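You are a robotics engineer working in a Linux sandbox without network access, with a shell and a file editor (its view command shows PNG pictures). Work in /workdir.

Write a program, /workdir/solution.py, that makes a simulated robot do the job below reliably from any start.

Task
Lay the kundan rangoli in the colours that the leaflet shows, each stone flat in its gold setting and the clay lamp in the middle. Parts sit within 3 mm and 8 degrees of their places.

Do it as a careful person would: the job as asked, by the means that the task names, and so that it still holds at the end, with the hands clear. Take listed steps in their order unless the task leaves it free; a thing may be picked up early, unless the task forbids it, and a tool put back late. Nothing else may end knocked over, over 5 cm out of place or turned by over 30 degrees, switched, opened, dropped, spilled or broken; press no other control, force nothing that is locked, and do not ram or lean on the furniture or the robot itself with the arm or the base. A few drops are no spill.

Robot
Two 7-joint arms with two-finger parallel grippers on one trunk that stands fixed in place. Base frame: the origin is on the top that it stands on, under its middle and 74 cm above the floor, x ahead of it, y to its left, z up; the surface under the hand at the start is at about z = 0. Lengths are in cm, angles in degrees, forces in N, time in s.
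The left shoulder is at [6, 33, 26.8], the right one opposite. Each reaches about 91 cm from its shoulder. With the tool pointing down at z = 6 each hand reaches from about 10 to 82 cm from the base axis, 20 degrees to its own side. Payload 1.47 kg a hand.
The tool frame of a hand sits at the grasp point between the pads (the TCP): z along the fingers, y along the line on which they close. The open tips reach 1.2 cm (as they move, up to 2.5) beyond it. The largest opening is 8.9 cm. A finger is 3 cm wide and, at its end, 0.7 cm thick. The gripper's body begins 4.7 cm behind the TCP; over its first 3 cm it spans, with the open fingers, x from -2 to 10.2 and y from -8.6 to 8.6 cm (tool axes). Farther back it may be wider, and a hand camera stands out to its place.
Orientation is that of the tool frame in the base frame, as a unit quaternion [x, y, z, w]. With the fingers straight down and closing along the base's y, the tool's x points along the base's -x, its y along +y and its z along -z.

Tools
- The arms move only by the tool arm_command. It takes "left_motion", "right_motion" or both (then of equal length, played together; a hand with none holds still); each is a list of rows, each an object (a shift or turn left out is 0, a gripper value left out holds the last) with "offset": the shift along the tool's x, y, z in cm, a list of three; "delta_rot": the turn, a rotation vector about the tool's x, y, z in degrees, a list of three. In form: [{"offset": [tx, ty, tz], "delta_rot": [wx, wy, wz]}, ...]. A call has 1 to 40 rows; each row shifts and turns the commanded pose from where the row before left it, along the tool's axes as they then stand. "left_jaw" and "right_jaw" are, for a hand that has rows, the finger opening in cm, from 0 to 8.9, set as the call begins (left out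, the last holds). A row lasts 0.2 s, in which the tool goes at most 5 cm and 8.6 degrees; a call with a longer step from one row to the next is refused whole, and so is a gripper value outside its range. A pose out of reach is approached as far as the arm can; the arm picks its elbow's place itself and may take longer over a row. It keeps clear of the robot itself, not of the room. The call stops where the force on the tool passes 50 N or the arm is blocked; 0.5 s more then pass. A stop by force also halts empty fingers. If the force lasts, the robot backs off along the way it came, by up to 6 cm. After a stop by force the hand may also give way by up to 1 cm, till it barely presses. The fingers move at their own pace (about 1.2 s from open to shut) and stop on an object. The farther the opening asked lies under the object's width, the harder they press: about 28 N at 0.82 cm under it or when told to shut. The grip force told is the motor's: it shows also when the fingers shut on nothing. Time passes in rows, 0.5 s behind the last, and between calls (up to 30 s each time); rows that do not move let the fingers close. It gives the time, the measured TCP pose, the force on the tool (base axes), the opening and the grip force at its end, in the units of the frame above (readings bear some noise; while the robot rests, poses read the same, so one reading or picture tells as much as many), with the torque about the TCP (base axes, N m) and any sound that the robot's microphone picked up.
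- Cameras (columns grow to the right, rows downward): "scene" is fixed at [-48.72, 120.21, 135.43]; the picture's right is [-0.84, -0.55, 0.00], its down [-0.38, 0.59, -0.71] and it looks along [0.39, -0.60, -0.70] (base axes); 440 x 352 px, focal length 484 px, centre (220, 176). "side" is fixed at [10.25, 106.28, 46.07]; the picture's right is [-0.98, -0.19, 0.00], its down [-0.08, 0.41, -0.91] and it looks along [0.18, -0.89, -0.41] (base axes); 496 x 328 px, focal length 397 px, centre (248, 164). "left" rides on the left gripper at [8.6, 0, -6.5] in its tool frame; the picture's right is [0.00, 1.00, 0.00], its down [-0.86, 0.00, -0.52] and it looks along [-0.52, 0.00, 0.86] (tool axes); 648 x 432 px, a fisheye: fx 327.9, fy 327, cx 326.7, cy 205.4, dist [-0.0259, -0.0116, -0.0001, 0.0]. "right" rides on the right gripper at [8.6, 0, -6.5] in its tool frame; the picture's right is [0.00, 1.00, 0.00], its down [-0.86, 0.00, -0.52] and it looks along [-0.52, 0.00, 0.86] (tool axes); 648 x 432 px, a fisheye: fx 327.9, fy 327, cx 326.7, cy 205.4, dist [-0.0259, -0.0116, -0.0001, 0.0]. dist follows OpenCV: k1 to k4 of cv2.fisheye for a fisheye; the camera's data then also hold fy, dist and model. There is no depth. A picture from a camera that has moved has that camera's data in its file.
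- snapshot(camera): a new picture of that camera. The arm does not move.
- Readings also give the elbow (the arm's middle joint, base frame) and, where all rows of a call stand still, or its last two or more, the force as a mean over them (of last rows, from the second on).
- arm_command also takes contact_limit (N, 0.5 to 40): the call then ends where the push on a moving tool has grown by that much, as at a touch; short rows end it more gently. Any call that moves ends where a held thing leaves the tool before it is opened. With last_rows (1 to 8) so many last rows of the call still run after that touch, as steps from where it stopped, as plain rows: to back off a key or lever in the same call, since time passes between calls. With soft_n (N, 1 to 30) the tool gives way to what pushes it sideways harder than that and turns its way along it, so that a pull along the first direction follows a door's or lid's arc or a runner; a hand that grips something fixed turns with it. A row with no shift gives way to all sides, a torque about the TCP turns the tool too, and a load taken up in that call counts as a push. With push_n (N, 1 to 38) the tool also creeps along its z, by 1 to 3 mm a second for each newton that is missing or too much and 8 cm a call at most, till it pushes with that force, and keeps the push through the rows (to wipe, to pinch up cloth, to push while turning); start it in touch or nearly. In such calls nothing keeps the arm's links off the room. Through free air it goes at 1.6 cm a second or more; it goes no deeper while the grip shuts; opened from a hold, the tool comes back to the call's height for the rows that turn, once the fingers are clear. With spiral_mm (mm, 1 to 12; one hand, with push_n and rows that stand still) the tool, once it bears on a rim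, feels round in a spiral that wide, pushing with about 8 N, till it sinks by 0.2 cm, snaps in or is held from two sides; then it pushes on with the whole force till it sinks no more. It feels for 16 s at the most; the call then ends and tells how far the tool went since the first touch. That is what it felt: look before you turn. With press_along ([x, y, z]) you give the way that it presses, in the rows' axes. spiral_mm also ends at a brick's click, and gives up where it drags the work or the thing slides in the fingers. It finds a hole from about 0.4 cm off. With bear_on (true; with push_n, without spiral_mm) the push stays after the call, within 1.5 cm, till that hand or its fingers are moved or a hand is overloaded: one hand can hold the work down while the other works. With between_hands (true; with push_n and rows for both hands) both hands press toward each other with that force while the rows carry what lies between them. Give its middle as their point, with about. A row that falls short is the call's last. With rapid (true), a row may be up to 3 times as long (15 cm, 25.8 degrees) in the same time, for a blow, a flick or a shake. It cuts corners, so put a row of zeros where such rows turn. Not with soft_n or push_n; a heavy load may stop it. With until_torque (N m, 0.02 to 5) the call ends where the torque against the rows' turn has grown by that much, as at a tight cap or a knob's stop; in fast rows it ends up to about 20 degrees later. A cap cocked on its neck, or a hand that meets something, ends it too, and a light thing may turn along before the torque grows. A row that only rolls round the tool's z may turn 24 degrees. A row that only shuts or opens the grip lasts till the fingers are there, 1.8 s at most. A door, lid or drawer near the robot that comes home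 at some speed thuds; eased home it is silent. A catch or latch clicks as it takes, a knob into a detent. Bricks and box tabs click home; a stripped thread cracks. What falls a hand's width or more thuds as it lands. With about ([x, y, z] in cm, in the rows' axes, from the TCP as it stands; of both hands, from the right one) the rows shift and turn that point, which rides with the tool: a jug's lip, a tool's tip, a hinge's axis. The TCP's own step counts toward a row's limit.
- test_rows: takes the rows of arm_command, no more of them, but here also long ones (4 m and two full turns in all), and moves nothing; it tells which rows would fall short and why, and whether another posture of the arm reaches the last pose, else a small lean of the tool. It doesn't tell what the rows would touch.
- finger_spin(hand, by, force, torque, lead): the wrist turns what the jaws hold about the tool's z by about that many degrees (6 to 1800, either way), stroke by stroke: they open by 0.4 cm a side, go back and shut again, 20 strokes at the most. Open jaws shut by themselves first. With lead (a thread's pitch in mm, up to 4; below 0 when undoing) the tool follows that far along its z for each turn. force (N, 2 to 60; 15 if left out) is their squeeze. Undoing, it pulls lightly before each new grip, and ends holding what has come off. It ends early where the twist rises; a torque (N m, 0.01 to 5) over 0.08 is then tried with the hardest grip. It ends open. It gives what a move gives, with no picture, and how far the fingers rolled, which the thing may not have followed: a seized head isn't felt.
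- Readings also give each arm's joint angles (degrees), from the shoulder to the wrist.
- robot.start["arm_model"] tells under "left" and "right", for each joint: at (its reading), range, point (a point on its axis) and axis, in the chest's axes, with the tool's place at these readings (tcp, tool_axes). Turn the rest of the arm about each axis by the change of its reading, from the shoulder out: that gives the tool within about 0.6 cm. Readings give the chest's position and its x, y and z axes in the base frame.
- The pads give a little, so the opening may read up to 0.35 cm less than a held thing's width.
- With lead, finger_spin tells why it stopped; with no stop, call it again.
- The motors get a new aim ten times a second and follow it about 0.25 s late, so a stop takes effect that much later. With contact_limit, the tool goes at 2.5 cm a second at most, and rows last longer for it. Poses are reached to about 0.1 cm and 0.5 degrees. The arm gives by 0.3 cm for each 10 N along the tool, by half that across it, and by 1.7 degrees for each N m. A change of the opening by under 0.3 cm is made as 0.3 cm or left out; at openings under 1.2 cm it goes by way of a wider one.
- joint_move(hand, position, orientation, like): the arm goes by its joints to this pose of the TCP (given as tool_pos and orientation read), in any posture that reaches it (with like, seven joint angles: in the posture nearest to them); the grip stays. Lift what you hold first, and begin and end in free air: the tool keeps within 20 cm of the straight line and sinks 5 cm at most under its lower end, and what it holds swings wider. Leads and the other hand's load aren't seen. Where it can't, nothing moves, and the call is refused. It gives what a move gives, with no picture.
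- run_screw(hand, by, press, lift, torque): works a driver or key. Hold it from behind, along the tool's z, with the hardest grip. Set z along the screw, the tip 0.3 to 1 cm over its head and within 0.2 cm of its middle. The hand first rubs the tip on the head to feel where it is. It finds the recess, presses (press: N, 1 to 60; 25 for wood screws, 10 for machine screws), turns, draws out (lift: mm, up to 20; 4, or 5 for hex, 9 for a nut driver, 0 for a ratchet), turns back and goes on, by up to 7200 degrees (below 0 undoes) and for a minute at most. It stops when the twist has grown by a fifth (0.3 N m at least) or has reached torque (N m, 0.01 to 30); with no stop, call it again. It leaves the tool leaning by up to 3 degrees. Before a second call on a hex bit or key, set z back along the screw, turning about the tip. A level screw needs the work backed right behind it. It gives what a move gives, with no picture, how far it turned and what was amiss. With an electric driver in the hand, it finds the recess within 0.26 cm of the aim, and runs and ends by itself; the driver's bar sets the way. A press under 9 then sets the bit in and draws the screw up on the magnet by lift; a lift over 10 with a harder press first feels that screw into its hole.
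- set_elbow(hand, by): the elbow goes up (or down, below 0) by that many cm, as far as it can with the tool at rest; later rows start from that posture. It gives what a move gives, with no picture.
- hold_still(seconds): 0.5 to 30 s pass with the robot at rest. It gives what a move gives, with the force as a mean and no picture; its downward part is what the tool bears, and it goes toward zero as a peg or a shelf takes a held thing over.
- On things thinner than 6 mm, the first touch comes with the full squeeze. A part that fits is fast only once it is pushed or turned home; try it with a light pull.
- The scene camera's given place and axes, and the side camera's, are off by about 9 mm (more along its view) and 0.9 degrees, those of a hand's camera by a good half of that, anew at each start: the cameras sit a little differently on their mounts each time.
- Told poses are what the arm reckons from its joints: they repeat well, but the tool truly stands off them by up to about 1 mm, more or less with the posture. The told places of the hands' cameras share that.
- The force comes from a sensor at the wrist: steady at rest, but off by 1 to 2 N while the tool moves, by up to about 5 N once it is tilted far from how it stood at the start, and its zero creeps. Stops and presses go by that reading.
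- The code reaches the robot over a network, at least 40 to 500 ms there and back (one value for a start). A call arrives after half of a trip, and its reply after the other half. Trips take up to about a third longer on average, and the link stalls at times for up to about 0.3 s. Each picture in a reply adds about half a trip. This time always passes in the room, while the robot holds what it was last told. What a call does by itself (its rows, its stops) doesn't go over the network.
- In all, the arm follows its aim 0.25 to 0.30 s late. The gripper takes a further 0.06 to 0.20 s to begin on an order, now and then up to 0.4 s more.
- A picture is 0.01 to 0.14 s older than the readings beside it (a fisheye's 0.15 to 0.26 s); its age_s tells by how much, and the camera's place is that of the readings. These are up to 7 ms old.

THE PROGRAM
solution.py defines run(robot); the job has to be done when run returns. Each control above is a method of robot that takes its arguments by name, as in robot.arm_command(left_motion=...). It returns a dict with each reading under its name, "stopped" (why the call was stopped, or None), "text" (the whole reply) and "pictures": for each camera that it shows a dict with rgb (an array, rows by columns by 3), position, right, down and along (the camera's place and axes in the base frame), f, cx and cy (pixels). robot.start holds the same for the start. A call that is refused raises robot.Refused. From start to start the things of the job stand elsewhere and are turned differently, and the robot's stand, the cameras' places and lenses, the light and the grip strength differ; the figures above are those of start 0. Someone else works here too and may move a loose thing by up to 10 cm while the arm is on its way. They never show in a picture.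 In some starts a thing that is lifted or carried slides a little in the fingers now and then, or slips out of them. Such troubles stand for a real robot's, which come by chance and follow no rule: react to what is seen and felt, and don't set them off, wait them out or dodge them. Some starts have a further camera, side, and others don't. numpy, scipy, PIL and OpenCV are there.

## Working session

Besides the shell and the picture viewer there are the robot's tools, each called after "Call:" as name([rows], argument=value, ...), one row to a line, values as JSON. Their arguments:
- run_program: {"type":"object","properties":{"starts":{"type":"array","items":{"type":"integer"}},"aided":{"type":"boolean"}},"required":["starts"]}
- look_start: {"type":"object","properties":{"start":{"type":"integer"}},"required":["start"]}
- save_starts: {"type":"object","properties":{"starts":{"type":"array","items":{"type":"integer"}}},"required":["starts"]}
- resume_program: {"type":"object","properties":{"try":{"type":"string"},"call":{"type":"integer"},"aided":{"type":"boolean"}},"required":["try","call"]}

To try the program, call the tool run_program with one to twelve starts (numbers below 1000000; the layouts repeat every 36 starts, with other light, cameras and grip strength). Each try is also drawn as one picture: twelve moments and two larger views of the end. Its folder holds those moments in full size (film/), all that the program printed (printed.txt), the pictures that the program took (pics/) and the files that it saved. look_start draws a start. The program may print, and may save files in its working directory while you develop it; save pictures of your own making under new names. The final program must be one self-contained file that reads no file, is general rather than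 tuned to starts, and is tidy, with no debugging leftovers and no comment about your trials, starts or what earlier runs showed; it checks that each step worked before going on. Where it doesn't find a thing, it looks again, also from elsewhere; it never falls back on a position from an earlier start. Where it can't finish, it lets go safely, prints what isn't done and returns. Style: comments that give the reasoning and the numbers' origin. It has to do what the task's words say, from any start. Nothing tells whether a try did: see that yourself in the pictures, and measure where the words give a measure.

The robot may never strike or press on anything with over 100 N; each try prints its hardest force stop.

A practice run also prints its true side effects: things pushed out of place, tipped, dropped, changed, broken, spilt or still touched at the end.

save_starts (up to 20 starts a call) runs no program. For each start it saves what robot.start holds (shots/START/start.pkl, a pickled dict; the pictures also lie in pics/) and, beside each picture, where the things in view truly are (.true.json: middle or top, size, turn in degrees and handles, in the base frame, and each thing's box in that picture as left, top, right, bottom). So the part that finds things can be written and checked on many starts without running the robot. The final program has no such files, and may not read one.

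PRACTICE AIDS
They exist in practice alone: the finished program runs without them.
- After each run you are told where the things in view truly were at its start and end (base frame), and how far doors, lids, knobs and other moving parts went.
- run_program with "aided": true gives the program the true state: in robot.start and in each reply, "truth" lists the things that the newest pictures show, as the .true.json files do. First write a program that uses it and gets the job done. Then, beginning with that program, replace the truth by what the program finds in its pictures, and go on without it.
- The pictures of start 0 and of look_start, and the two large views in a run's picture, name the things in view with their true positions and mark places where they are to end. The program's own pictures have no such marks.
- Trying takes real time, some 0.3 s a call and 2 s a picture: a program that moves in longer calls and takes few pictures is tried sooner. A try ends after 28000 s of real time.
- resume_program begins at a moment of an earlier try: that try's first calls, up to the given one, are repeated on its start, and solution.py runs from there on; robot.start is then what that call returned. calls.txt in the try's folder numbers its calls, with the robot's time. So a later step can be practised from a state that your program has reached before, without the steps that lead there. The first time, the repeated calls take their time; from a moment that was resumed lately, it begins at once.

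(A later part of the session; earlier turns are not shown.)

Call:
run_program(starts=[37,53,56,58,61,62,66,68,71], aided=true)

```text
start 37: the program ran to its end; ended at 1251 s after 530 calls; force stops 0; side effects: none; picture: runs/026_start37/film.png
truly, at the start (base frame, cm): drop stone middle [36.4, -38.9, 1.0], turned -153.0 degrees; drop stone middle [29.8, 57.2, 1.0], turned -156.0 degrees; drop stone middle [20.9, -35.8, 1.5], turned -80.0 degrees; drop stone middle [15.6, 22.5, 1.0], turned -57.0 degrees; drop stone middle [26.7, 26.4, 1.9], turned 121.0 degrees; drop stone middle [19.2, 50.1, 1.4], turned 117.0 degrees; diamond stone middle [48.5, -30.7, 1.9], turned -103.0 degrees; diamond stone middle [27.1, -21.2, 1.9], turned -57.0 degrees; diamond stone middle [13.4, -17.5, 1.0], turned -145.0 degrees; diamond stone middle [49.2, 43.0, 1.9], turned -15.0 degrees; diamond stone middle [50.3, 37.2, 1.9], turned 158.0 degrees; diamond stone middle [33.5, -21.8, 1.9], turned -125.0 degrees; octagon stone middle [14.2, -1.1, 1.0], turned -73.0 degrees; octagon stone middle [36.6, -30.6, 1.9], turned 132.0 degrees; octagon stone middle [32.9, 26.0, 1.9], turned 159.0 degrees; octagon stone middle [46.3, 25.5, 1.9], turned -134.0 degrees
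truly, at the end (base frame, cm): drop stone middle [40.5, 10.5, 2.8], turned 30.0 degrees; drop stone middle [34.5, 13.9, 2.8], turned 90.0 degrees; drop stone middle [34.6, 0.0, 2.8], turned -90.0 degrees; drop stone middle [40.6, 3.5, 2.8], turned -30.0 degrees; drop stone middle [28.5, 10.4, 2.8], turned 150.0 degrees; drop stone middle [28.5, 3.5, 2.8], turned -150.0 degrees; diamond stone middle [39.9, -2.3, 2.8], turned -60.0 degrees; diamond stone middle [29.1, 16.3, 2.8], turned -60.0 degrees; diamond stone middle [23.8, 7.0, 2.8], turned -180.0 degrees; diamond stone middle [45.2, 7.0, 2.8], turned 180.0 degrees; diamond stone middle [39.9, 16.3, 2.8], turned -120.0 degrees; diamond stone middle [29.2, -2.3, 2.8], turned 60.0 degrees; octagon stone middle [34.5, -5.3, 2.8], turned -136.0 degrees; octagon stone middle [23.9, 0.8, 2.8], turned 165.0 degrees; octagon stone middle [45.1, 13.2, 2.8], turned 76.0 degrees; octagon stone middle [34.5, 19.3, 2.8], turned 89.0 degrees
laid 19 setbacks 0 calls 530 real 1101

start 53: the program ran to its end; ended at 997 s after 503 calls; force stops 0; side effects: none; picture: runs/026_start53/film.png
truly, at the start (base frame, cm): drop stone middle [20.0, -34.4, 1.9], turned -1.0 degrees; drop stone middle [30.5, 16.8, 1.9], turned 158.0 degrees; drop stone middle [15.2, -44.6, 1.0], turned 120.0 degrees; drop stone middle [40.5, 33.3, 1.9], turned 98.0 degrees; drop stone middle [43.1, 22.5, 1.9], turned -171.0 degrees; drop stone middle [13.0, 14.7, 1.0], turned 119.0 degrees; diamond stone middle [34.5, -49.1, 1.0], turned -169.0 degrees; diamond stone middle [56.6, -36.5, 1.0], turned 154.0 degrees; diamond stone middle [25.4, -28.1, 1.9], turned -18.0 degrees; diamond stone middle [21.2, 22.1, 1.9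], turned -101.0 degrees; diamond stone middle [48.0, 35.6, 1.9], turned -97.0 degrees; diamond stone middle [25.9, -51.9, 1.0], turned 71.0 degrees; octagon stone middle [57.7, -28.0, 1.0], turned -154.0 degrees; octagon stone middle [47.3, -21.2, 1.9], turned 117.0 degrees; octagon stone middle [35.6, 24.2, 1.9], turned 87.0 degrees; octagon stone middle [30.0, 39.0, 1.5], turned -56.0 degrees
truly, at the end (base frame, cm): drop stone middle [34.5, -9.9, 2.8], turned -90.0 degrees; drop stone middle [28.5, -6.4, 2.8], turned -150.0 degrees; drop stone middle [28.5, 0.5, 2.8], turned 150.0 degrees; drop stone middle [40.5, -6.4, 2.8], turned -30.0 degrees; drop stone middle [40.5, 0.5, 2.8], turned 30.0 degrees; drop stone middle [34.5, 3.9, 2.8], turned 90.0 degrees; diamond stone middle [23.8, -2.9, 2.8], turned 0.0 degrees; diamond stone middle [29.2, 6.2, 2.8], turned -60.0 degrees; diamond stone middle [39.9, -12.2, 2.8], turned -60.0 degrees; diamond stone middle [29.1, -12.3, 2.8], turned 60.0 degrees; diamond stone middle [39.9, 6.2, 2.8], turned 60.0 degrees; diamond stone middle [45.2, -3.0, 2.8], turned -179.0 degrees; octagon stone middle [45.2, 3.1, 2.8], turned -105.0 degrees; octagon stone middle [45.2, -9.2, 2.8], turned -30.0 degrees; octagon stone middle [23.8, 3.2, 2.8], turned 60.0 degrees; octagon stone middle [34.5, 9.3, 2.8], turned -45.0 degrees
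laid 19 setbacks 4 calls 503 real 938

start 56: the program ran to its end; ended at 981 s after 457 calls; force stops 0; side effects: none; picture: runs/026_start56/film.png
truly, at the start (base frame, cm): drop stone middle [50.2, -36.9, 1.9], turned 51.0 degrees; drop stone middle [32.4, 20.5, 1.9], turned 136.0 degrees; drop stone middle [46.9, -49.8, 1.0], turned -109.0 degrees; drop stone middle [49.6, 27.7, 1.9], turned -36.0 degrees; drop stone middle [10.5, 15.6, 1.0], turned 162.0 degrees; drop stone middle [42.7, 36.0, 1.9], turned 180.0 degrees; diamond stone middle [57.9, -30.7, 1.0], turned 67.0 degrees; diamond stone middle [44.6, -27.1, 1.9], turned 148.0 degrees; diamond stone middle [29.4, -53.3, 1.0], turned 5.0 degrees; diamond stone middle [21.2, 27.8, 1.9], turned -108.0 degrees; diamond stone middle [35.3, 40.9, 1.0], turned -61.0 degrees; diamond stone middle [34.1, -24.0, 1.9], turned -159.0 degrees; octagon stone middle [38.6, -31.5, 1.9], turned 71.0 degrees; octagon stone middle [20.7, -48.2, 1.0], turned 129.0 degrees; octagon stone middle [32.9, 32.8, 1.9], turned -82.0 degrees; octagon stone middle [23.6, 19.8, 1.9], turned 48.0 degrees
truly, at the end (base frame, cm): drop stone middle [40.5, 0.5, 2.8], turned 30.0 degrees; drop stone middle [28.5, -6.5, 2.8], turned -150.0 degrees; drop stone middle [34.5, -9.9, 2.8], turned -90.0 degrees; drop stone middle [40.5, -6.5, 2.8], turned -30.0 degrees; drop stone middle [28.5, 0.5, 2.8], turned 150.0 degrees; drop stone middle [34.5, 4.0, 2.8], turned 90.0 degrees; diamond stone middle [39.8, 6.3, 2.8], turned -120.0 degrees; diamond stone middle [45.2, -3.0, 2.8], turned -1.0 degrees; diamond stone middle [39.9, -12.2, 2.8], turned 120.0 degrees; diamond stone middle [29.2, 6.3, 2.8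], turned 120.0 degrees; diamond stone middle [23.8, -3.0, 2.8], turned 180.0 degrees; diamond stone middle [29.1, -12.3, 2.8], turned -120.0 degrees; octagon stone middle [34.5, -15.3, 2.8], turned 90.0 degrees; octagon stone middle [45.2, -9.1, 2.8], turned 150.0 degrees; octagon stone middle [23.8, 3.2, 2.8], turned 105.0 degrees; octagon stone middle [34.5, 9.3, 2.8], turned 134.0 degrees
laid 19 setbacks 2 calls 457 real 897

start 58: the program ran to its end; ended at 1003 s after 486 calls; force stops 0; side effects: none; picture: runs/026_start58/film.png
truly, at the start (base frame, cm): drop stone middle [43.0, -45.4, 1.5], turned 41.0 degrees; drop stone middle [32.8, 20.8, 1.9], turned 149.0 degrees; drop stone middle [18.0, -30.0, 1.6], turned -56.0 degrees; drop stone middle [35.8, 45.3, 1.0], turned -2.0 degrees; drop stone middle [14.3, 11.2, 1.0], turned -39.0 degrees; drop stone middle [49.9, 36.1, 1.9], turned 100.0 degrees; diamond stone middle [34.3, -23.1, 1.9], turned 88.0 degrees; diamond stone middle [32.1, -51.6, 1.0], turned -131.0 degrees; diamond stone middle [52.5, -30.6, 1.5], turned 171.0 degrees; diamond stone middle [19.5, 33.4, 1.9], turned 73.0 degrees; diamond stone middle [48.0, 24.5, 1.9], turned 29.0 degrees; diamond stone middle [48.5, -36.7, 1.9], turned -154.0 degrees; octagon stone middle [38.9, -24.8, 1.9], turned 110.0 degrees; octagon stone middle [7.3, -42.4, 1.0], turned -51.0 degrees; octagon stone middle [35.8, 29.9, 1.9], turned -30.0 degrees; octagon stone middle [47.8, 15.0, 1.9], turned 97.0 degrees
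truly, at the end (base frame, cm): drop stone middle [40.5, 0.4, 2.8], turned 30.0 degrees; drop stone middle [28.4, -6.5, 2.8], turned -150.0 degrees; drop stone middle [34.6, -9.9, 2.8], turned -90.0 degrees; drop stone middle [34.5, 4.0, 2.8], turned 90.0 degrees; drop stone middle [28.5, 0.5, 2.8], turned 150.0 degrees; drop stone middle [40.5, -6.4, 2.8], turned -30.0 degrees; diamond stone middle [39.9, -12.3, 2.8], turned -60.0 degrees; diamond stone middle [29.2, -12.2, 2.8], turned -120.0 degrees; diamond stone middle [23.8, -3.0, 2.8], turned 180.0 degrees; diamond stone middle [29.1, 6.3, 2.8], turned 120.0 degrees; diamond stone middle [39.9, 6.3, 2.8], turned -120.0 degrees; diamond stone middle [45.1, -3.0, 2.8], turned -180.0 degrees; octagon stone middle [34.5, -15.3, 2.8], turned -90.0 degrees; octagon stone middle [45.2, -9.2, 2.8], turned 60.0 degrees; octagon stone middle [45.1, 3.2, 2.8], turned -150.0 degrees; octagon stone middle [34.5, 9.3, 2.8], turned 90.0 degrees
laid 19 setbacks 1 calls 486 real 926

start 61: the program ran to its end; ended at 1119 s after 575 calls; force stops 0; side effects: none; picture: runs/026_start61/film.png
truly, at the start (base frame, cm): drop stone middle [18.8, -29.0, 1.0], turned 82.0 degrees; drop stone middle [27.8, 57.1, 1.9], turned -176.0 degrees; drop stone middle [6.2, -14.2, 1.0], turned -78.0 degrees; drop stone middle [39.4, 40.1, 1.9], turned -99.0 degrees; drop stone middle [12.3, 56.8, 1.0], turned 114.0 degrees; drop stone middle [30.2, 43.9, 1.9], turned -45.0 degrees; diamond stone middle [26.6, -7.0, 1.9], turned -7.0 degrees; diamond stone middle [49.9, -15.6, 1.9], turned -27.0 degrees; diamond stone middle [45.3, -22.0, 1.9], turned 110.0 degrees; diamond stone middle [50.2, 52.2, 1.9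], turned 28.0 degrees; diamond stone middle [40.5, 47.1, 1.9], turned 122.0 degrees; diamond stone middle [12.4, -7.2, 1.0], turned -96.0 degrees; octagon stone middle [35.2, -26.7, 1.0], turned 16.0 degrees; octagon stone middle [31.3, -12.5, 1.9], turned -43.0 degrees; octagon stone middle [50.3, 37.6, 1.9], turned -5.0 degrees; octagon stone middle [35.8, 62.8, 1.0], turned -67.0 degrees
truly, at the end (base frame, cm): drop stone middle [34.4, 10.1, 2.8], turned -90.0 degrees; drop stone middle [28.4, 13.5, 2.8], turned -150.0 degrees; drop stone middle [40.5, 20.5, 2.8], turned 30.0 degrees; drop stone middle [40.5, 13.6, 2.8], turned -30.0 degrees; drop stone middle [28.5, 20.5, 2.8], turned 150.0 degrees; drop stone middle [34.5, 23.9, 2.8], turned 90.0 degrees; diamond stone middle [39.9, 7.7, 2.8], turned -60.0 degrees; diamond stone middle [45.3, 17.0, 2.8], turned 180.0 degrees; diamond stone middle [23.7, 17.0, 2.8], turned -179.0 degrees; diamond stone middle [29.1, 7.8, 2.8], turned -120.0 degrees; diamond stone middle [39.8, 26.3, 2.8], turned -120.0 degrees; diamond stone middle [29.1, 26.3, 2.8], turned -60.0 degrees; octagon stone middle [23.8, 23.2, 2.8], turned 61.0 degrees; octagon stone middle [23.9, 10.9, 2.8], turned -60.0 degrees; octagon stone middle [45.1, 23.2, 2.8], turned -150.0 degrees; octagon stone middle [45.1, 10.9, 2.8], turned -30.0 degrees
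laid 19 setbacks 6 calls 575 real 1084

start 62: the program ran to its end; ended at 975 s after 429 calls; force stops 0; side effects: none; picture: runs/026_start62/film.png
truly, at the start (base frame, cm): drop stone middle [42.5, -35.7, 1.9], turned 3.0 degrees; drop stone middle [42.1, 19.1, 1.9], turned 38.0 degrees; drop stone middle [39.1, -61.2, 1.0], turned -81.0 degrees; drop stone middle [42.9, 10.8, 1.9], turned 165.0 degrees; drop stone middle [28.1, 34.9, 1.0], turned -172.0 degrees; drop stone middle [10.6, 8.8, 1.0], turned 130.0 degrees; diamond stone middle [25.4, -58.9, 1.0], turned 152.0 degrees; diamond stone middle [17.0, -42.0, 1.4], turned 163.0 degrees; diamond stone middle [30.8, -35.6, 1.9], turned 169.0 degrees; diamond stone middle [18.6, 29.0, 1.4], turned 155.0 degrees; diamond stone middle [28.7, 7.3, 1.9], turned 160.0 degrees; diamond stone middle [14.6, -47.8, 1.0], turned 175.0 degrees; octagon stone middle [38.0, -42.9, 1.9], turned -166.0 degrees; octagon stone middle [28.6, -48.3, 1.9], turned 96.0 degrees; octagon stone middle [49.7, 16.2, 1.9], turned 93.0 degrees; octagon stone middle [40.4, 36.0, 1.0], turned -77.0 degrees
truly, at the end (base frame, cm): drop stone middle [34.5, -20.0, 2.8], turned -90.0 degrees; drop stone middle [28.5, -16.5, 2.8], turned -150.0 degrees; drop stone middle [28.4, -9.5, 2.8], turned 150.0 degrees; drop stone middle [34.5, -6.1, 2.8], turned 90.0 degrees; drop stone middle [40.5, -9.5, 2.8], turned 30.0 degrees; drop stone middle [40.5, -16.5, 2.8], turned -30.0 degrees; diamond stone middle [39.8, -3.7, 2.8], turned -120.0 degrees; diamond stone middle [45.2, -13.0, 2.8], turned 180.0 degrees; diamond stone middle [39.9, -22.2, 2.8], turned 120.0 degrees; diamond stone middle [29.2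, -3.7, 2.8], turned -60.0 degrees; diamond stone middle [23.7, -13.0, 2.8], turned -180.0 degrees; diamond stone middle [29.2, -22.2, 2.8], turned -120.0 degrees; octagon stone middle [34.5, -25.3, 2.8], turned -44.0 degrees; octagon stone middle [34.5, -0.7, 2.8], turned 180.0 degrees; octagon stone middle [23.8, -6.9, 2.8], turned 15.0 degrees; octagon stone middle [45.1, -19.1, 2.8], turned -165.0 degrees
laid 19 setbacks 0 calls 429 real 852

start 66: the program ran to its end; ended at 1145 s after 564 calls; force stops 0; side effects: none; picture: runs/026_start66/film.png
truly, at the start (base frame, cm): drop stone middle [45.2, -17.2, 1.9], turned -179.0 degrees; drop stone middle [20.1, 42.5, 1.9], turned -150.0 degrees; drop stone middle [10.6, -10.0, 1.0], turned -120.0 degrees; drop stone middle [31.1, 54.2, 1.0], turned -137.0 degrees; drop stone middle [16.7, 29.5, 1.5], turned 169.0 degrees; drop stone middle [39.2, 26.5, 1.9], turned 138.0 degrees; diamond stone middle [37.3, -42.8, 1.0], turned -5.0 degrees; diamond stone middle [54.1, -18.5, 1.0], turned 96.0 degrees; diamond stone middle [20.0, -35.8, 1.4], turned 57.0 degrees; diamond stone middle [50.5, 35.2, 1.9], turned -82.0 degrees; diamond stone middle [48.5, 43.1, 1.9], turned -173.0 degrees; diamond stone middle [17.8, -19.8, 1.5], turned -98.0 degrees; octagon stone middle [25.1, -32.9, 1.9], turned 15.0 degrees; octagon stone middle [10.9, -22.7, 1.0], turned -175.0 degrees; octagon stone middle [24.7, 31.9, 1.9], turned -51.0 degrees; octagon stone middle [11.0, 46.4, 1.0], turned 145.0 degrees
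truly, at the end (base frame, cm): drop stone middle [28.5, 10.4, 2.8], turned 150.0 degrees; drop stone middle [28.4, 3.5, 2.8], turned -150.0 degrees; drop stone middle [40.5, 10.5, 2.8], turned 31.0 degrees; drop stone middle [40.5, 3.6, 2.8], turned -30.0 degrees; drop stone middle [34.5, 0.1, 2.8], turned -90.0 degrees; drop stone middle [34.5, 14.0, 2.8], turned 91.0 degrees; diamond stone middle [39.9, -2.3, 2.8], turned 120.0 degrees; diamond stone middle [29.2, 16.3, 2.8], turned 120.0 degrees; diamond stone middle [23.8, 7.0, 2.8], turned 0.0 degrees; diamond stone middle [45.3, 7.0, 2.8], turned -180.0 degrees; diamond stone middle [39.9, 16.3, 2.8], turned 60.0 degrees; diamond stone middle [29.2, -2.3, 2.8], turned -120.0 degrees; octagon stone middle [34.6, -5.3, 2.8], turned 90.0 degrees; octagon stone middle [45.2, 0.8, 2.8], turned 60.0 degrees; octagon stone middle [45.1, 13.2, 2.8], turned 164.0 degrees; octagon stone middle [23.9, 0.9, 2.8], turned 120.0 degrees
laid 19 setbacks 4 calls 564 real 1065

start 68: the program ran to its end; ended at 880 s after 430 calls; force stops 0; side effects: none; picture: runs/026_start68/film.png
truly, at the start (base frame, cm): drop stone middle [24.5, -8.1, 1.9], turned 10.0 degrees; drop stone middle [41.0, 42.7, 1.9], turned 97.0 degrees; drop stone middle [21.9, -18.8, 1.9], turned -120.0 degrees; drop stone middle [48.6, 47.3, 1.9], turned 74.0 degrees; drop stone middle [18.2, 42.9, 1.6], turned 121.0 degrees; drop stone middle [48.0, 37.0, 1.9], turned 178.0 degrees; diamond stone middle [49.5, -20.0, 1.9], turned -173.0 degrees; diamond stone middle [33.1, -18.4, 1.9], turned 117.0 degrees; diamond stone middle [44.0, -3.5, 1.9], turned -59.0 degrees; diamond stone middle [29.6, 65.5, 1.0], turned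 17.0 degrees; diamond stone middle [30.9, 47.2, 1.9], turned -85.0 degrees; diamond stone middle [40.8, -11.6, 1.9], turned -50.0 degrees; octagon stone middle [49.7, -11.8, 1.9], turned -145.0 degrees; octagon stone middle [17.9, -6.1, 1.4], turned 53.0 degrees; octagon stone middle [47.2, 64.4, 1.0], turned -146.0 degrees; octagon stone middle [35.8, 48.8, 1.9], turned -54.0 degrees
truly, at the end (base frame, cm): drop stone middle [34.5, 10.1, 2.8], turned -90.0 degrees; drop stone middle [34.5, 23.9, 2.8], turned 90.0 degrees; drop stone middle [28.5, 20.5, 2.8], turned 151.0 degrees; drop stone middle [40.5, 13.5, 2.8], turned -30.0 degrees; drop stone middle [40.5, 20.4, 2.8], turned 30.0 degrees; drop stone middle [28.4, 13.5, 2.8], turned -150.0 degrees; diamond stone middle [23.8, 17.0, 2.8], turned 180.0 degrees; diamond stone middle [29.2, 26.3, 2.8], turned 121.0 degrees; diamond stone middle [39.9, 26.3, 2.8], turned 60.0 degrees; diamond stone middle [45.2, 17.0, 2.8], turned 180.0 degrees; diamond stone middle [39.8, 7.8, 2.8], turned -60.0 degrees; diamond stone middle [29.2, 7.7, 2.8], turned 60.0 degrees; octagon stone middle [34.5, 4.7, 2.8], turned -135.0 degrees; octagon stone middle [23.8, 10.9, 2.8], turned 75.0 degrees; octagon stone middle [45.2, 23.2, 2.8], turned 75.0 degrees; octagon stone middle [45.1, 10.9, 2.8], turned 15.0 degrees
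laid 19 setbacks 0 calls 430 real 815

start 71: the program ran to its end; ended at 1146 s after 557 calls; force stops 0; side effects: none; picture: runs/026_start71/film.png
truly, at the start (base frame, cm): drop stone middle [42.4, -28.9, 1.9], turned 112.0 degrees; drop stone middle [26.1, 44.8, 1.9], turned -15.0 degrees; drop stone middle [35.9, -35.4, 1.5], turned -74.0 degrees; drop stone middle [39.5, 44.4, 1.9], turned -88.0 degrees; drop stone middle [46.4, 46.4, 1.9], turned 167.0 degrees; drop stone middle [24.8, 37.6, 1.9], turned 116.0 degrees; diamond stone middle [40.5, -15.8, 1.9], turned 99.0 degrees; diamond stone middle [19.7, -12.5, 1.9], turned 65.0 degrees; diamond stone middle [24.9, -42.4, 1.0], turned -31.0 degrees; diamond stone middle [13.9, 21.9, 1.0], turned -49.0 degrees; diamond stone middle [48.0, 26.0, 1.9], turned -104.0 degrees; diamond stone middle [58.9, -19.8, 1.0], turned 114.0 degrees; octagon stone middle [12.2, -1.6, 1.0], turned -108.0 degrees; octagon stone middle [33.9, -27.0, 1.9], turned -142.0 degrees; octagon stone middle [48.9, 33.5, 1.9], turned 132.0 degrees; octagon stone middle [48.2, 40.6, 1.9], turned 93.0 degrees
truly, at the end (base frame, cm): drop stone middle [34.5, 0.1, 2.8], turned -90.0 degrees; drop stone middle [34.5, 14.0, 2.8], turned 90.0 degrees; drop stone middle [28.5, 10.4, 2.8], turned 150.0 degrees; drop stone middle [40.6, 3.6, 2.8], turned -30.0 degrees; drop stone middle [40.5, 10.5, 2.8], turned 31.0 degrees; drop stone middle [28.5, 3.5, 2.8], turned -150.0 degrees; diamond stone middle [23.8, 7.0, 2.8], turned 0.0 degrees; diamond stone middle [29.2, -2.3, 2.8], turned -120.0 degrees; diamond stone middle [39.9, -2.3, 2.8], turned 120.0 degrees; diamond stone middle [45.3, 7.0,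 2.8], turned 0.0 degrees; diamond stone middle [39.8, 16.2, 2.8], turned -120.0 degrees; diamond stone middle [29.2, 16.3, 2.8], turned 120.0 degrees; octagon stone middle [34.5, -5.3, 2.8], turned 135.0 degrees; octagon stone middle [45.2, 0.9, 2.8], turned 150.0 degrees; octagon stone middle [45.1, 13.2, 2.8], turned 120.0 degrees; octagon stone middle [34.5, 19.3, 2.8], turned -135.0 degrees
laid 19 setbacks 9 calls 557 real 1042
```

```bash
cd /workdir && cat dev/sb.sh && dev/sb.sh 026
```

```text
#!/bin/bash
for d in /workdir/runs/$1_*; do echo "--- ${d##*_}: $(tail -1 $d/printed.txt)"; grep -h "SETBACK\|REFUSED\|check seat\|search\|out of reach\|NONE\|thud\|Error" $d/log.txt | sed 's/!! SETBACK//; s/(fit.*//; s/  */ /g' | cut -c1-${2:-110}; done
--- start37: laid 19 setbacks 0 calls 530 real 1101
[ 47 95] search clay
[ 178 420] REFUSED joint_move it found no way there; nothing moved [-21.7 -11.5 36.9 161.3 -33.7 73.5 149.3] [
[ 527 1243] check seat orange diamond
--- start53: laid 19 setbacks 4 calls 503 real 938
[ 181 389] the arm did not arrive: stopped (right hand): the held thing left the tool; the commanded pose is n
[ 181 389] the blue diamond is not in the fingers 
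[ 236 470] the orange diamond stands on the rim 
[ 474 927] the yellow octagon stands on the rim 
--- start56: laid 19 setbacks 2 calls 457 real 897
[ 423 918] joint_move right at [ 34.49 -42.87 11.9 ] w 1.61 F [0.0, -2.1, 0.6] STOP:(right hand): the held thi
[ 423 918] the arm did not arrive: stopped (right hand): the held thing left the tool; the commanded pose is n
[ 423 918] the pink octagon is not in the fingers 
--- start58: laid 19 setbacks 1 calls 486 real 926
[ 74 147] arm_command left at [ 19.28 -29.39 10.23] w 4.84 F [-0.2, -0.4, 0.0] ['left hand out of reach, appro
[ 75 147] the fingers did not get down to the red drop 
[ 184 375] grasp NONE
[ 482 994] check seat orange diamond
--- start61: laid 19 setbacks 6 calls 575 real 1084
[ 91 186] arm_command left at [ 18.83 -28.51 4.82] w 4.36 F [0.2, -0.7, -0.5] ['left hand out of reach, approa
[ 92 186] the fingers did not get down to the red drop 
[ 102 205] the green drop is not where it was measured 
[ 180 344] the green drop stands on the rim 
[ 217 409] the red drop stands on the rim 
[ 253 471] the red drop stands on the rim 
[ 529 1018] the yellow octagon stands on the rim 
--- start62: laid 19 setbacks 0 calls 429 real 852
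[ 426 968] check seat yellow octagon
--- start66: laid 19 setbacks 4 calls 564 real 1065
[ 316 605] the orange diamond stands on the rim 
[ 346 672] arm_command right at [ 20.52 -33.88 4.2 ] w 3.72 F [0.3, -0.8, -0.1] ['right hand out of reach, app
[ 347 672] the fingers did not get down to the blue diamond 
[ 390 778] the orange diamond has moved in the fingers 
[ 398 796] the blue diamond is no longer where it was 
--- start68: laid 19 setbacks 0 calls 430 real 815
--- start71: laid 19 setbacks 9 calls 557 real 1042
[ 119 246] the green drop is no longer where it was 
[ 165 346] the arm did not arrive: stopped (left hand): the held thing left the tool; the commanded pose is no
[ 165 346] the green drop is not in the fingers 
[ 182 375] the red drop has moved in the fingers 
[ 184 379] REFUSED joint_move it found no way there; nothing moved [-64.1 -0.2 98. 139.5 0.1 40.3 63.7] [-27. 
[ 275 564] the orange diamond stands on the rim 
[ 308 639] the blue diamond has moved in the fingers 
[ 384 787] the blue diamond stands on the rim 
[ 388 795] the blue diamond is not in the fingers 
[ 477 975] the yellow octagon is not in the fingers 
```

View /workdir/runs/026_start71/film.png

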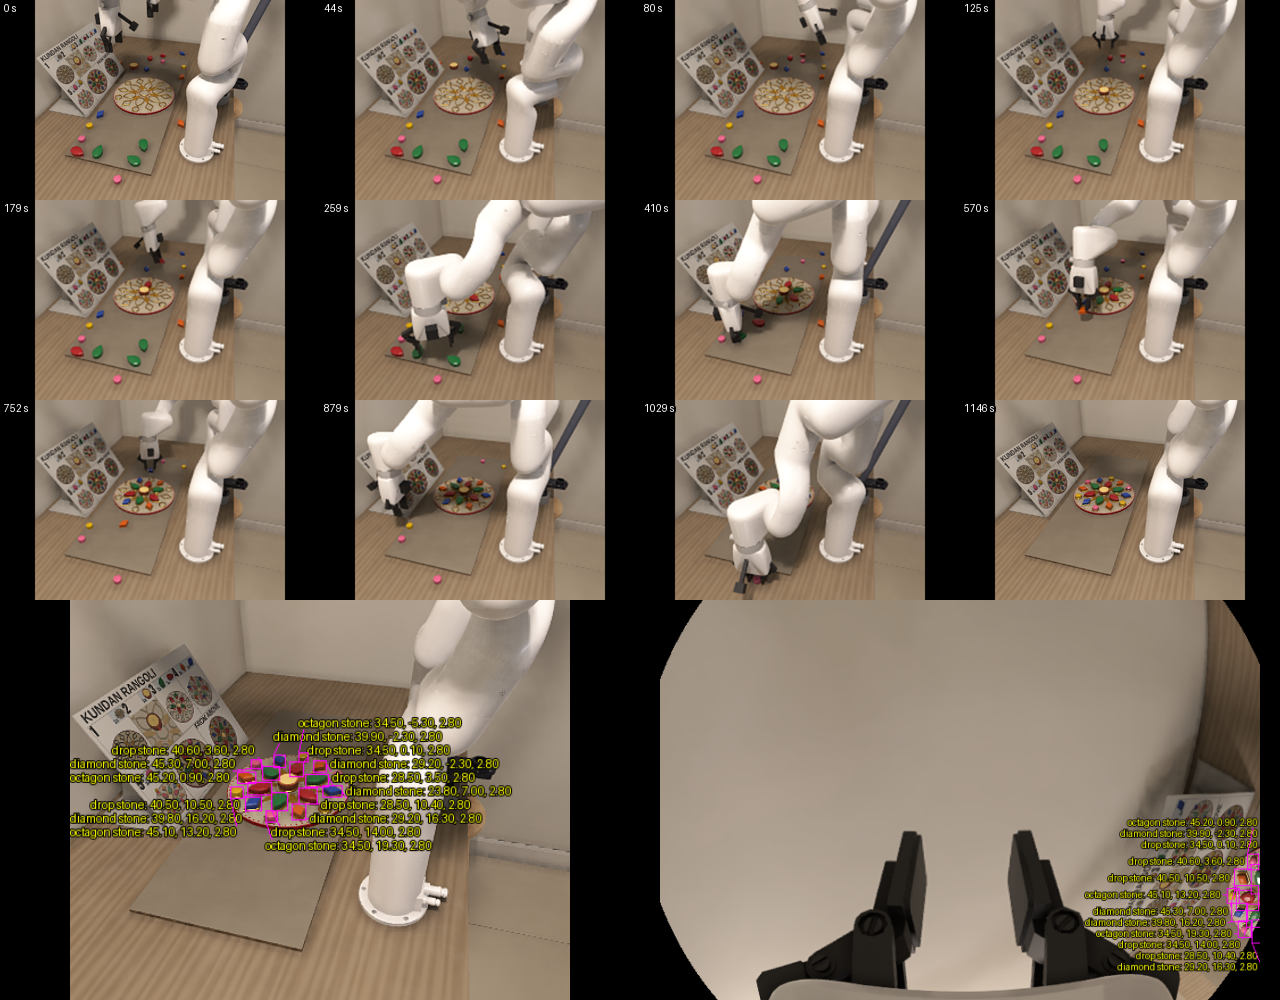

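```bash
cd /workdir && f(){ echo "--- $1"; awk -F'[][ ]+' -v a=$2 -v b=$3 '$2>=a && $2<=b' runs/026_start$1/log.txt | grep -v "arm_command\|plate " | cut -c1-150; }; f 53 205 236; f 61 150 180; f 66 287 316
```

```text
--- 53
[ 208  432]   lying orange [206, 208] [ 56.56 -36.42   1.02] tilt 0.1 yaw -25.2 face 0 score 0.90 props 0 cpu 0.4 TRUE d=[-0.04  0.08  0.02] yaw 154.0
[ 208  432]   grasp right straight tool [ 56.57 -36.41   3.07] tilt 0 open 3.6 cost 13 q [ -2.  17.  -2. 118.   1.  45.  54.] cpu 0.4
[ 210  434]   refit 210 [ 56.56 -36.45   1.05] tilt 0.1 yaw -25.4 score 0.91 TRUE d=[-0.04  0.05  0.05] yaw 154.0 tilt 0
[ 212  439]   refit 212 [ 56.59 -36.49   1.1 ] tilt 0.2 yaw -25.4 score 0.83 TRUE d=[-0.01  0.01  0.1 ] yaw 154.0 tilt 0
[ 216  447]   held 216 d [-0.03  0.03 -0.  ] pitch -0.9 score 0.71 TRUE d=[0.04 0.01 0.11] yaw 180.0 tilt 0
[ 218  451]   held 218 d [0.21 0.03 0.  ] pitch 1.0 score 0.63 TRUE d=[ 0.06 -0.02  0.32] yaw -180.0 tilt 0
[ 220  454]   touch 220 height 0.50 xy [-0.04 -0.02] turn [0.13 0.4  0.16]
[ 222  456]   touch 222 height 0.50 xy [-0.05  0.06] turn [-0.07 -0.02  0.13]
[ 224  458]   touch 224 height 0.50 xy [ 0.01 -0.02] turn [-0.07 -0.1  -0.35]
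[ 226  461]   touch 226 height 0.22 xy [-0.06  0.07] turn [ 0.01 -0.08  0.17]
[ 228  463]   touch 228 height 0.53 xy [-0.05 -0.04] turn [ 0.01 -0.08  0.16]
[ 230  464]   touch 230 height 0.54 xy [-0.04 -0.06] turn [ 0.   -0.07  0.16]
[ 232  466]   touch 232 height 0.54 xy [ 0.08 -0.06] turn [-0.03 -0.08 -0.35]
[ 234  469]   touch 234 height 0.56 xy [-0.1  -0.02] turn [-0.03 -0.07  0.16]
[ 236  470]   touch 236 height 0.57 xy [-0.1  -0.01] turn [-0.03 -0.08  0.17]
[ 236  470]   !! SETBACK the orange diamond stands on the rim (fit 0.63)
[ 236  470]   put aside
--- 61
[ 153  301]   lying green [151, 153] [27.74 57.06  1.84] tilt 0.1 yaw -176.1 face 0 score 0.73 props 0 cpu 0.9 TRUE d=[-0.06 -0.04 -0.06] yaw -176.0 t
[ 153  301]   grasp left straight tool [28.38 57.11  3.86] tilt 0 open 4.4 cost 13 q [-43. -14.  -4. 156.  -2.  39. -42.] cpu 0.1
[ 155  304]   refit 155 [27.73 57.06  1.86] tilt 0.1 yaw -176.3 score 0.82 TRUE d=[-0.07 -0.04 -0.04] yaw -176.0 tilt 0
[ 157  309]   refit 157 [27.71 57.06  1.85] tilt 0.1 yaw -176.4 score 0.63 TRUE d=[-0.09 -0.04 -0.05] yaw -176.0 tilt 0
[ 160  316]   held 160 d [0.08 0.   0.01] pitch 3.2 score 0.52 TRUE d=[-0.06 -0.07  0.23] yaw -150.0 tilt 4
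[ 162  319]   held 162 d [ 0.03 -0.    0.  ] pitch -0.7 score 0.38 TRUE d=[-0.07 -0.01  0.2 ] yaw -150.0 tilt 4
[ 164  322]   touch 164 height 0.24 xy [ 0.03 -0.02] turn [-0.06  0.25 -0.02]
[ 166  326]   touch 166 height 0.17 xy [-0.05 -0.03] turn [-0.09 -0.54 -0.02]
[ 168  329]   touch 168 height 0.27 xy [ 0.03 -0.02] turn [ 0.    0.22 -0.02]
[ 170  331]   touch 170 height 0.47 xy [0.05 0.13] turn [ 0.3  -0.16 -0.06]
[ 172  334]   touch 172 height 0.20 xy [-0.06 -0.06] turn [-0.04  0.22 -0.05]
[ 174  336]   touch 174 height 0.51 xy [0.03 0.13] turn [-0.02  0.25 -0.04]
[ 176  339]   touch 176 height 0.35 xy [ 0.09 -0.11] turn [-0.12 -0.46 -0.06]
[ 178  341]   touch 178 height 0.49 xy [-0.14 -0.05] turn [-0.11 -0.13 -0.13]
[ 180  344]   touch 180 height 0.37 xy [ 0.24 -0.03] turn [-0.08 -0.13 -0.16]
[ 180  344]   !! SETBACK the green drop stands on the rim (fit 0.38)
[ 180  344]   put aside
--- 66
[ 289  569]   lying orange [287, 289] [ 35.93 -14.98   1.86] tilt 0.0 yaw -56.0 face 0 score 0.87 props 0 cpu 0.3 TRUE d=[ 0.03  0.02 -0.04] yaw -57.0
[ 289  569]   grasp right straight tool [ 35.93 -14.98   3.92] tilt 0 open 3.6 cost 13 q [ 31. -10.  -0. 152.  -0.  39.  54.] cpu 0.2
[ 291  573]   refit 291 [ 35.95 -14.97   1.9 ] tilt 0.0 yaw -56.6 score 0.83 TRUE d=[0.05 0.03 0.  ] yaw -57.0 tilt 0
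[ 293  577]   refit 293 [ 35.98 -14.98   1.94] tilt 0.1 yaw -57.1 score 0.74 TRUE d=[0.08 0.02 0.04] yaw -57.0 tilt 0
[ 296  584]   held 296 d [ 0.17 -0.02  0.01] pitch 1.0 score 0.59 TRUE d=[0.05 0.08 0.35] yaw 60.0 tilt 0
[ 298  587]   held 298 d [ 0.2  -0.01  0.  ] pitch 0.7 score 0.61 TRUE d=[0.05 0.02 0.3 ] yaw 60.0 tilt 0
[ 300  590]   touch 300 height 0.21 xy [0.09 0.  ] turn [0.1  0.01 0.07]
[ 302  592]   touch 302 height 0.44 xy [ 0.05 -0.03] turn [0.07 0.11 0.04]
[ 304  595]   touch 304 height 0.21 xy [ 0.06 -0.01] turn [0.03 0.13 0.01]
[ 306  596]   touch 306 height 0.54 xy [0.03 0.05] turn [0.06 0.09 0.04]
[ 308  598]   touch 308 height 0.55 xy [ 0.01 -0.02] turn [-0.21 -0.45  0.05]
[ 310  600]   touch 310 height 0.62 xy [-0.03 -0.05] turn [-0.11 -0.07 -0.01]
[ 312  602]   touch 312 height 0.50 xy [ 0.02 -0.12] turn [-0.14 -0.06  0.01]
[ 314  603]   touch 314 height 0.57 xy [-0.04 -0.03] turn [-0.09 -0.09  0.  ]
[ 316  605]   touch 316 height 0.52 xy [0.19 0.02] turn [-0.1  -0.1  -0.01]
[ 316  605]   !! SETBACK the orange diamond stands on the rim (fit 0.61)
[ 316  605]   put aside
```

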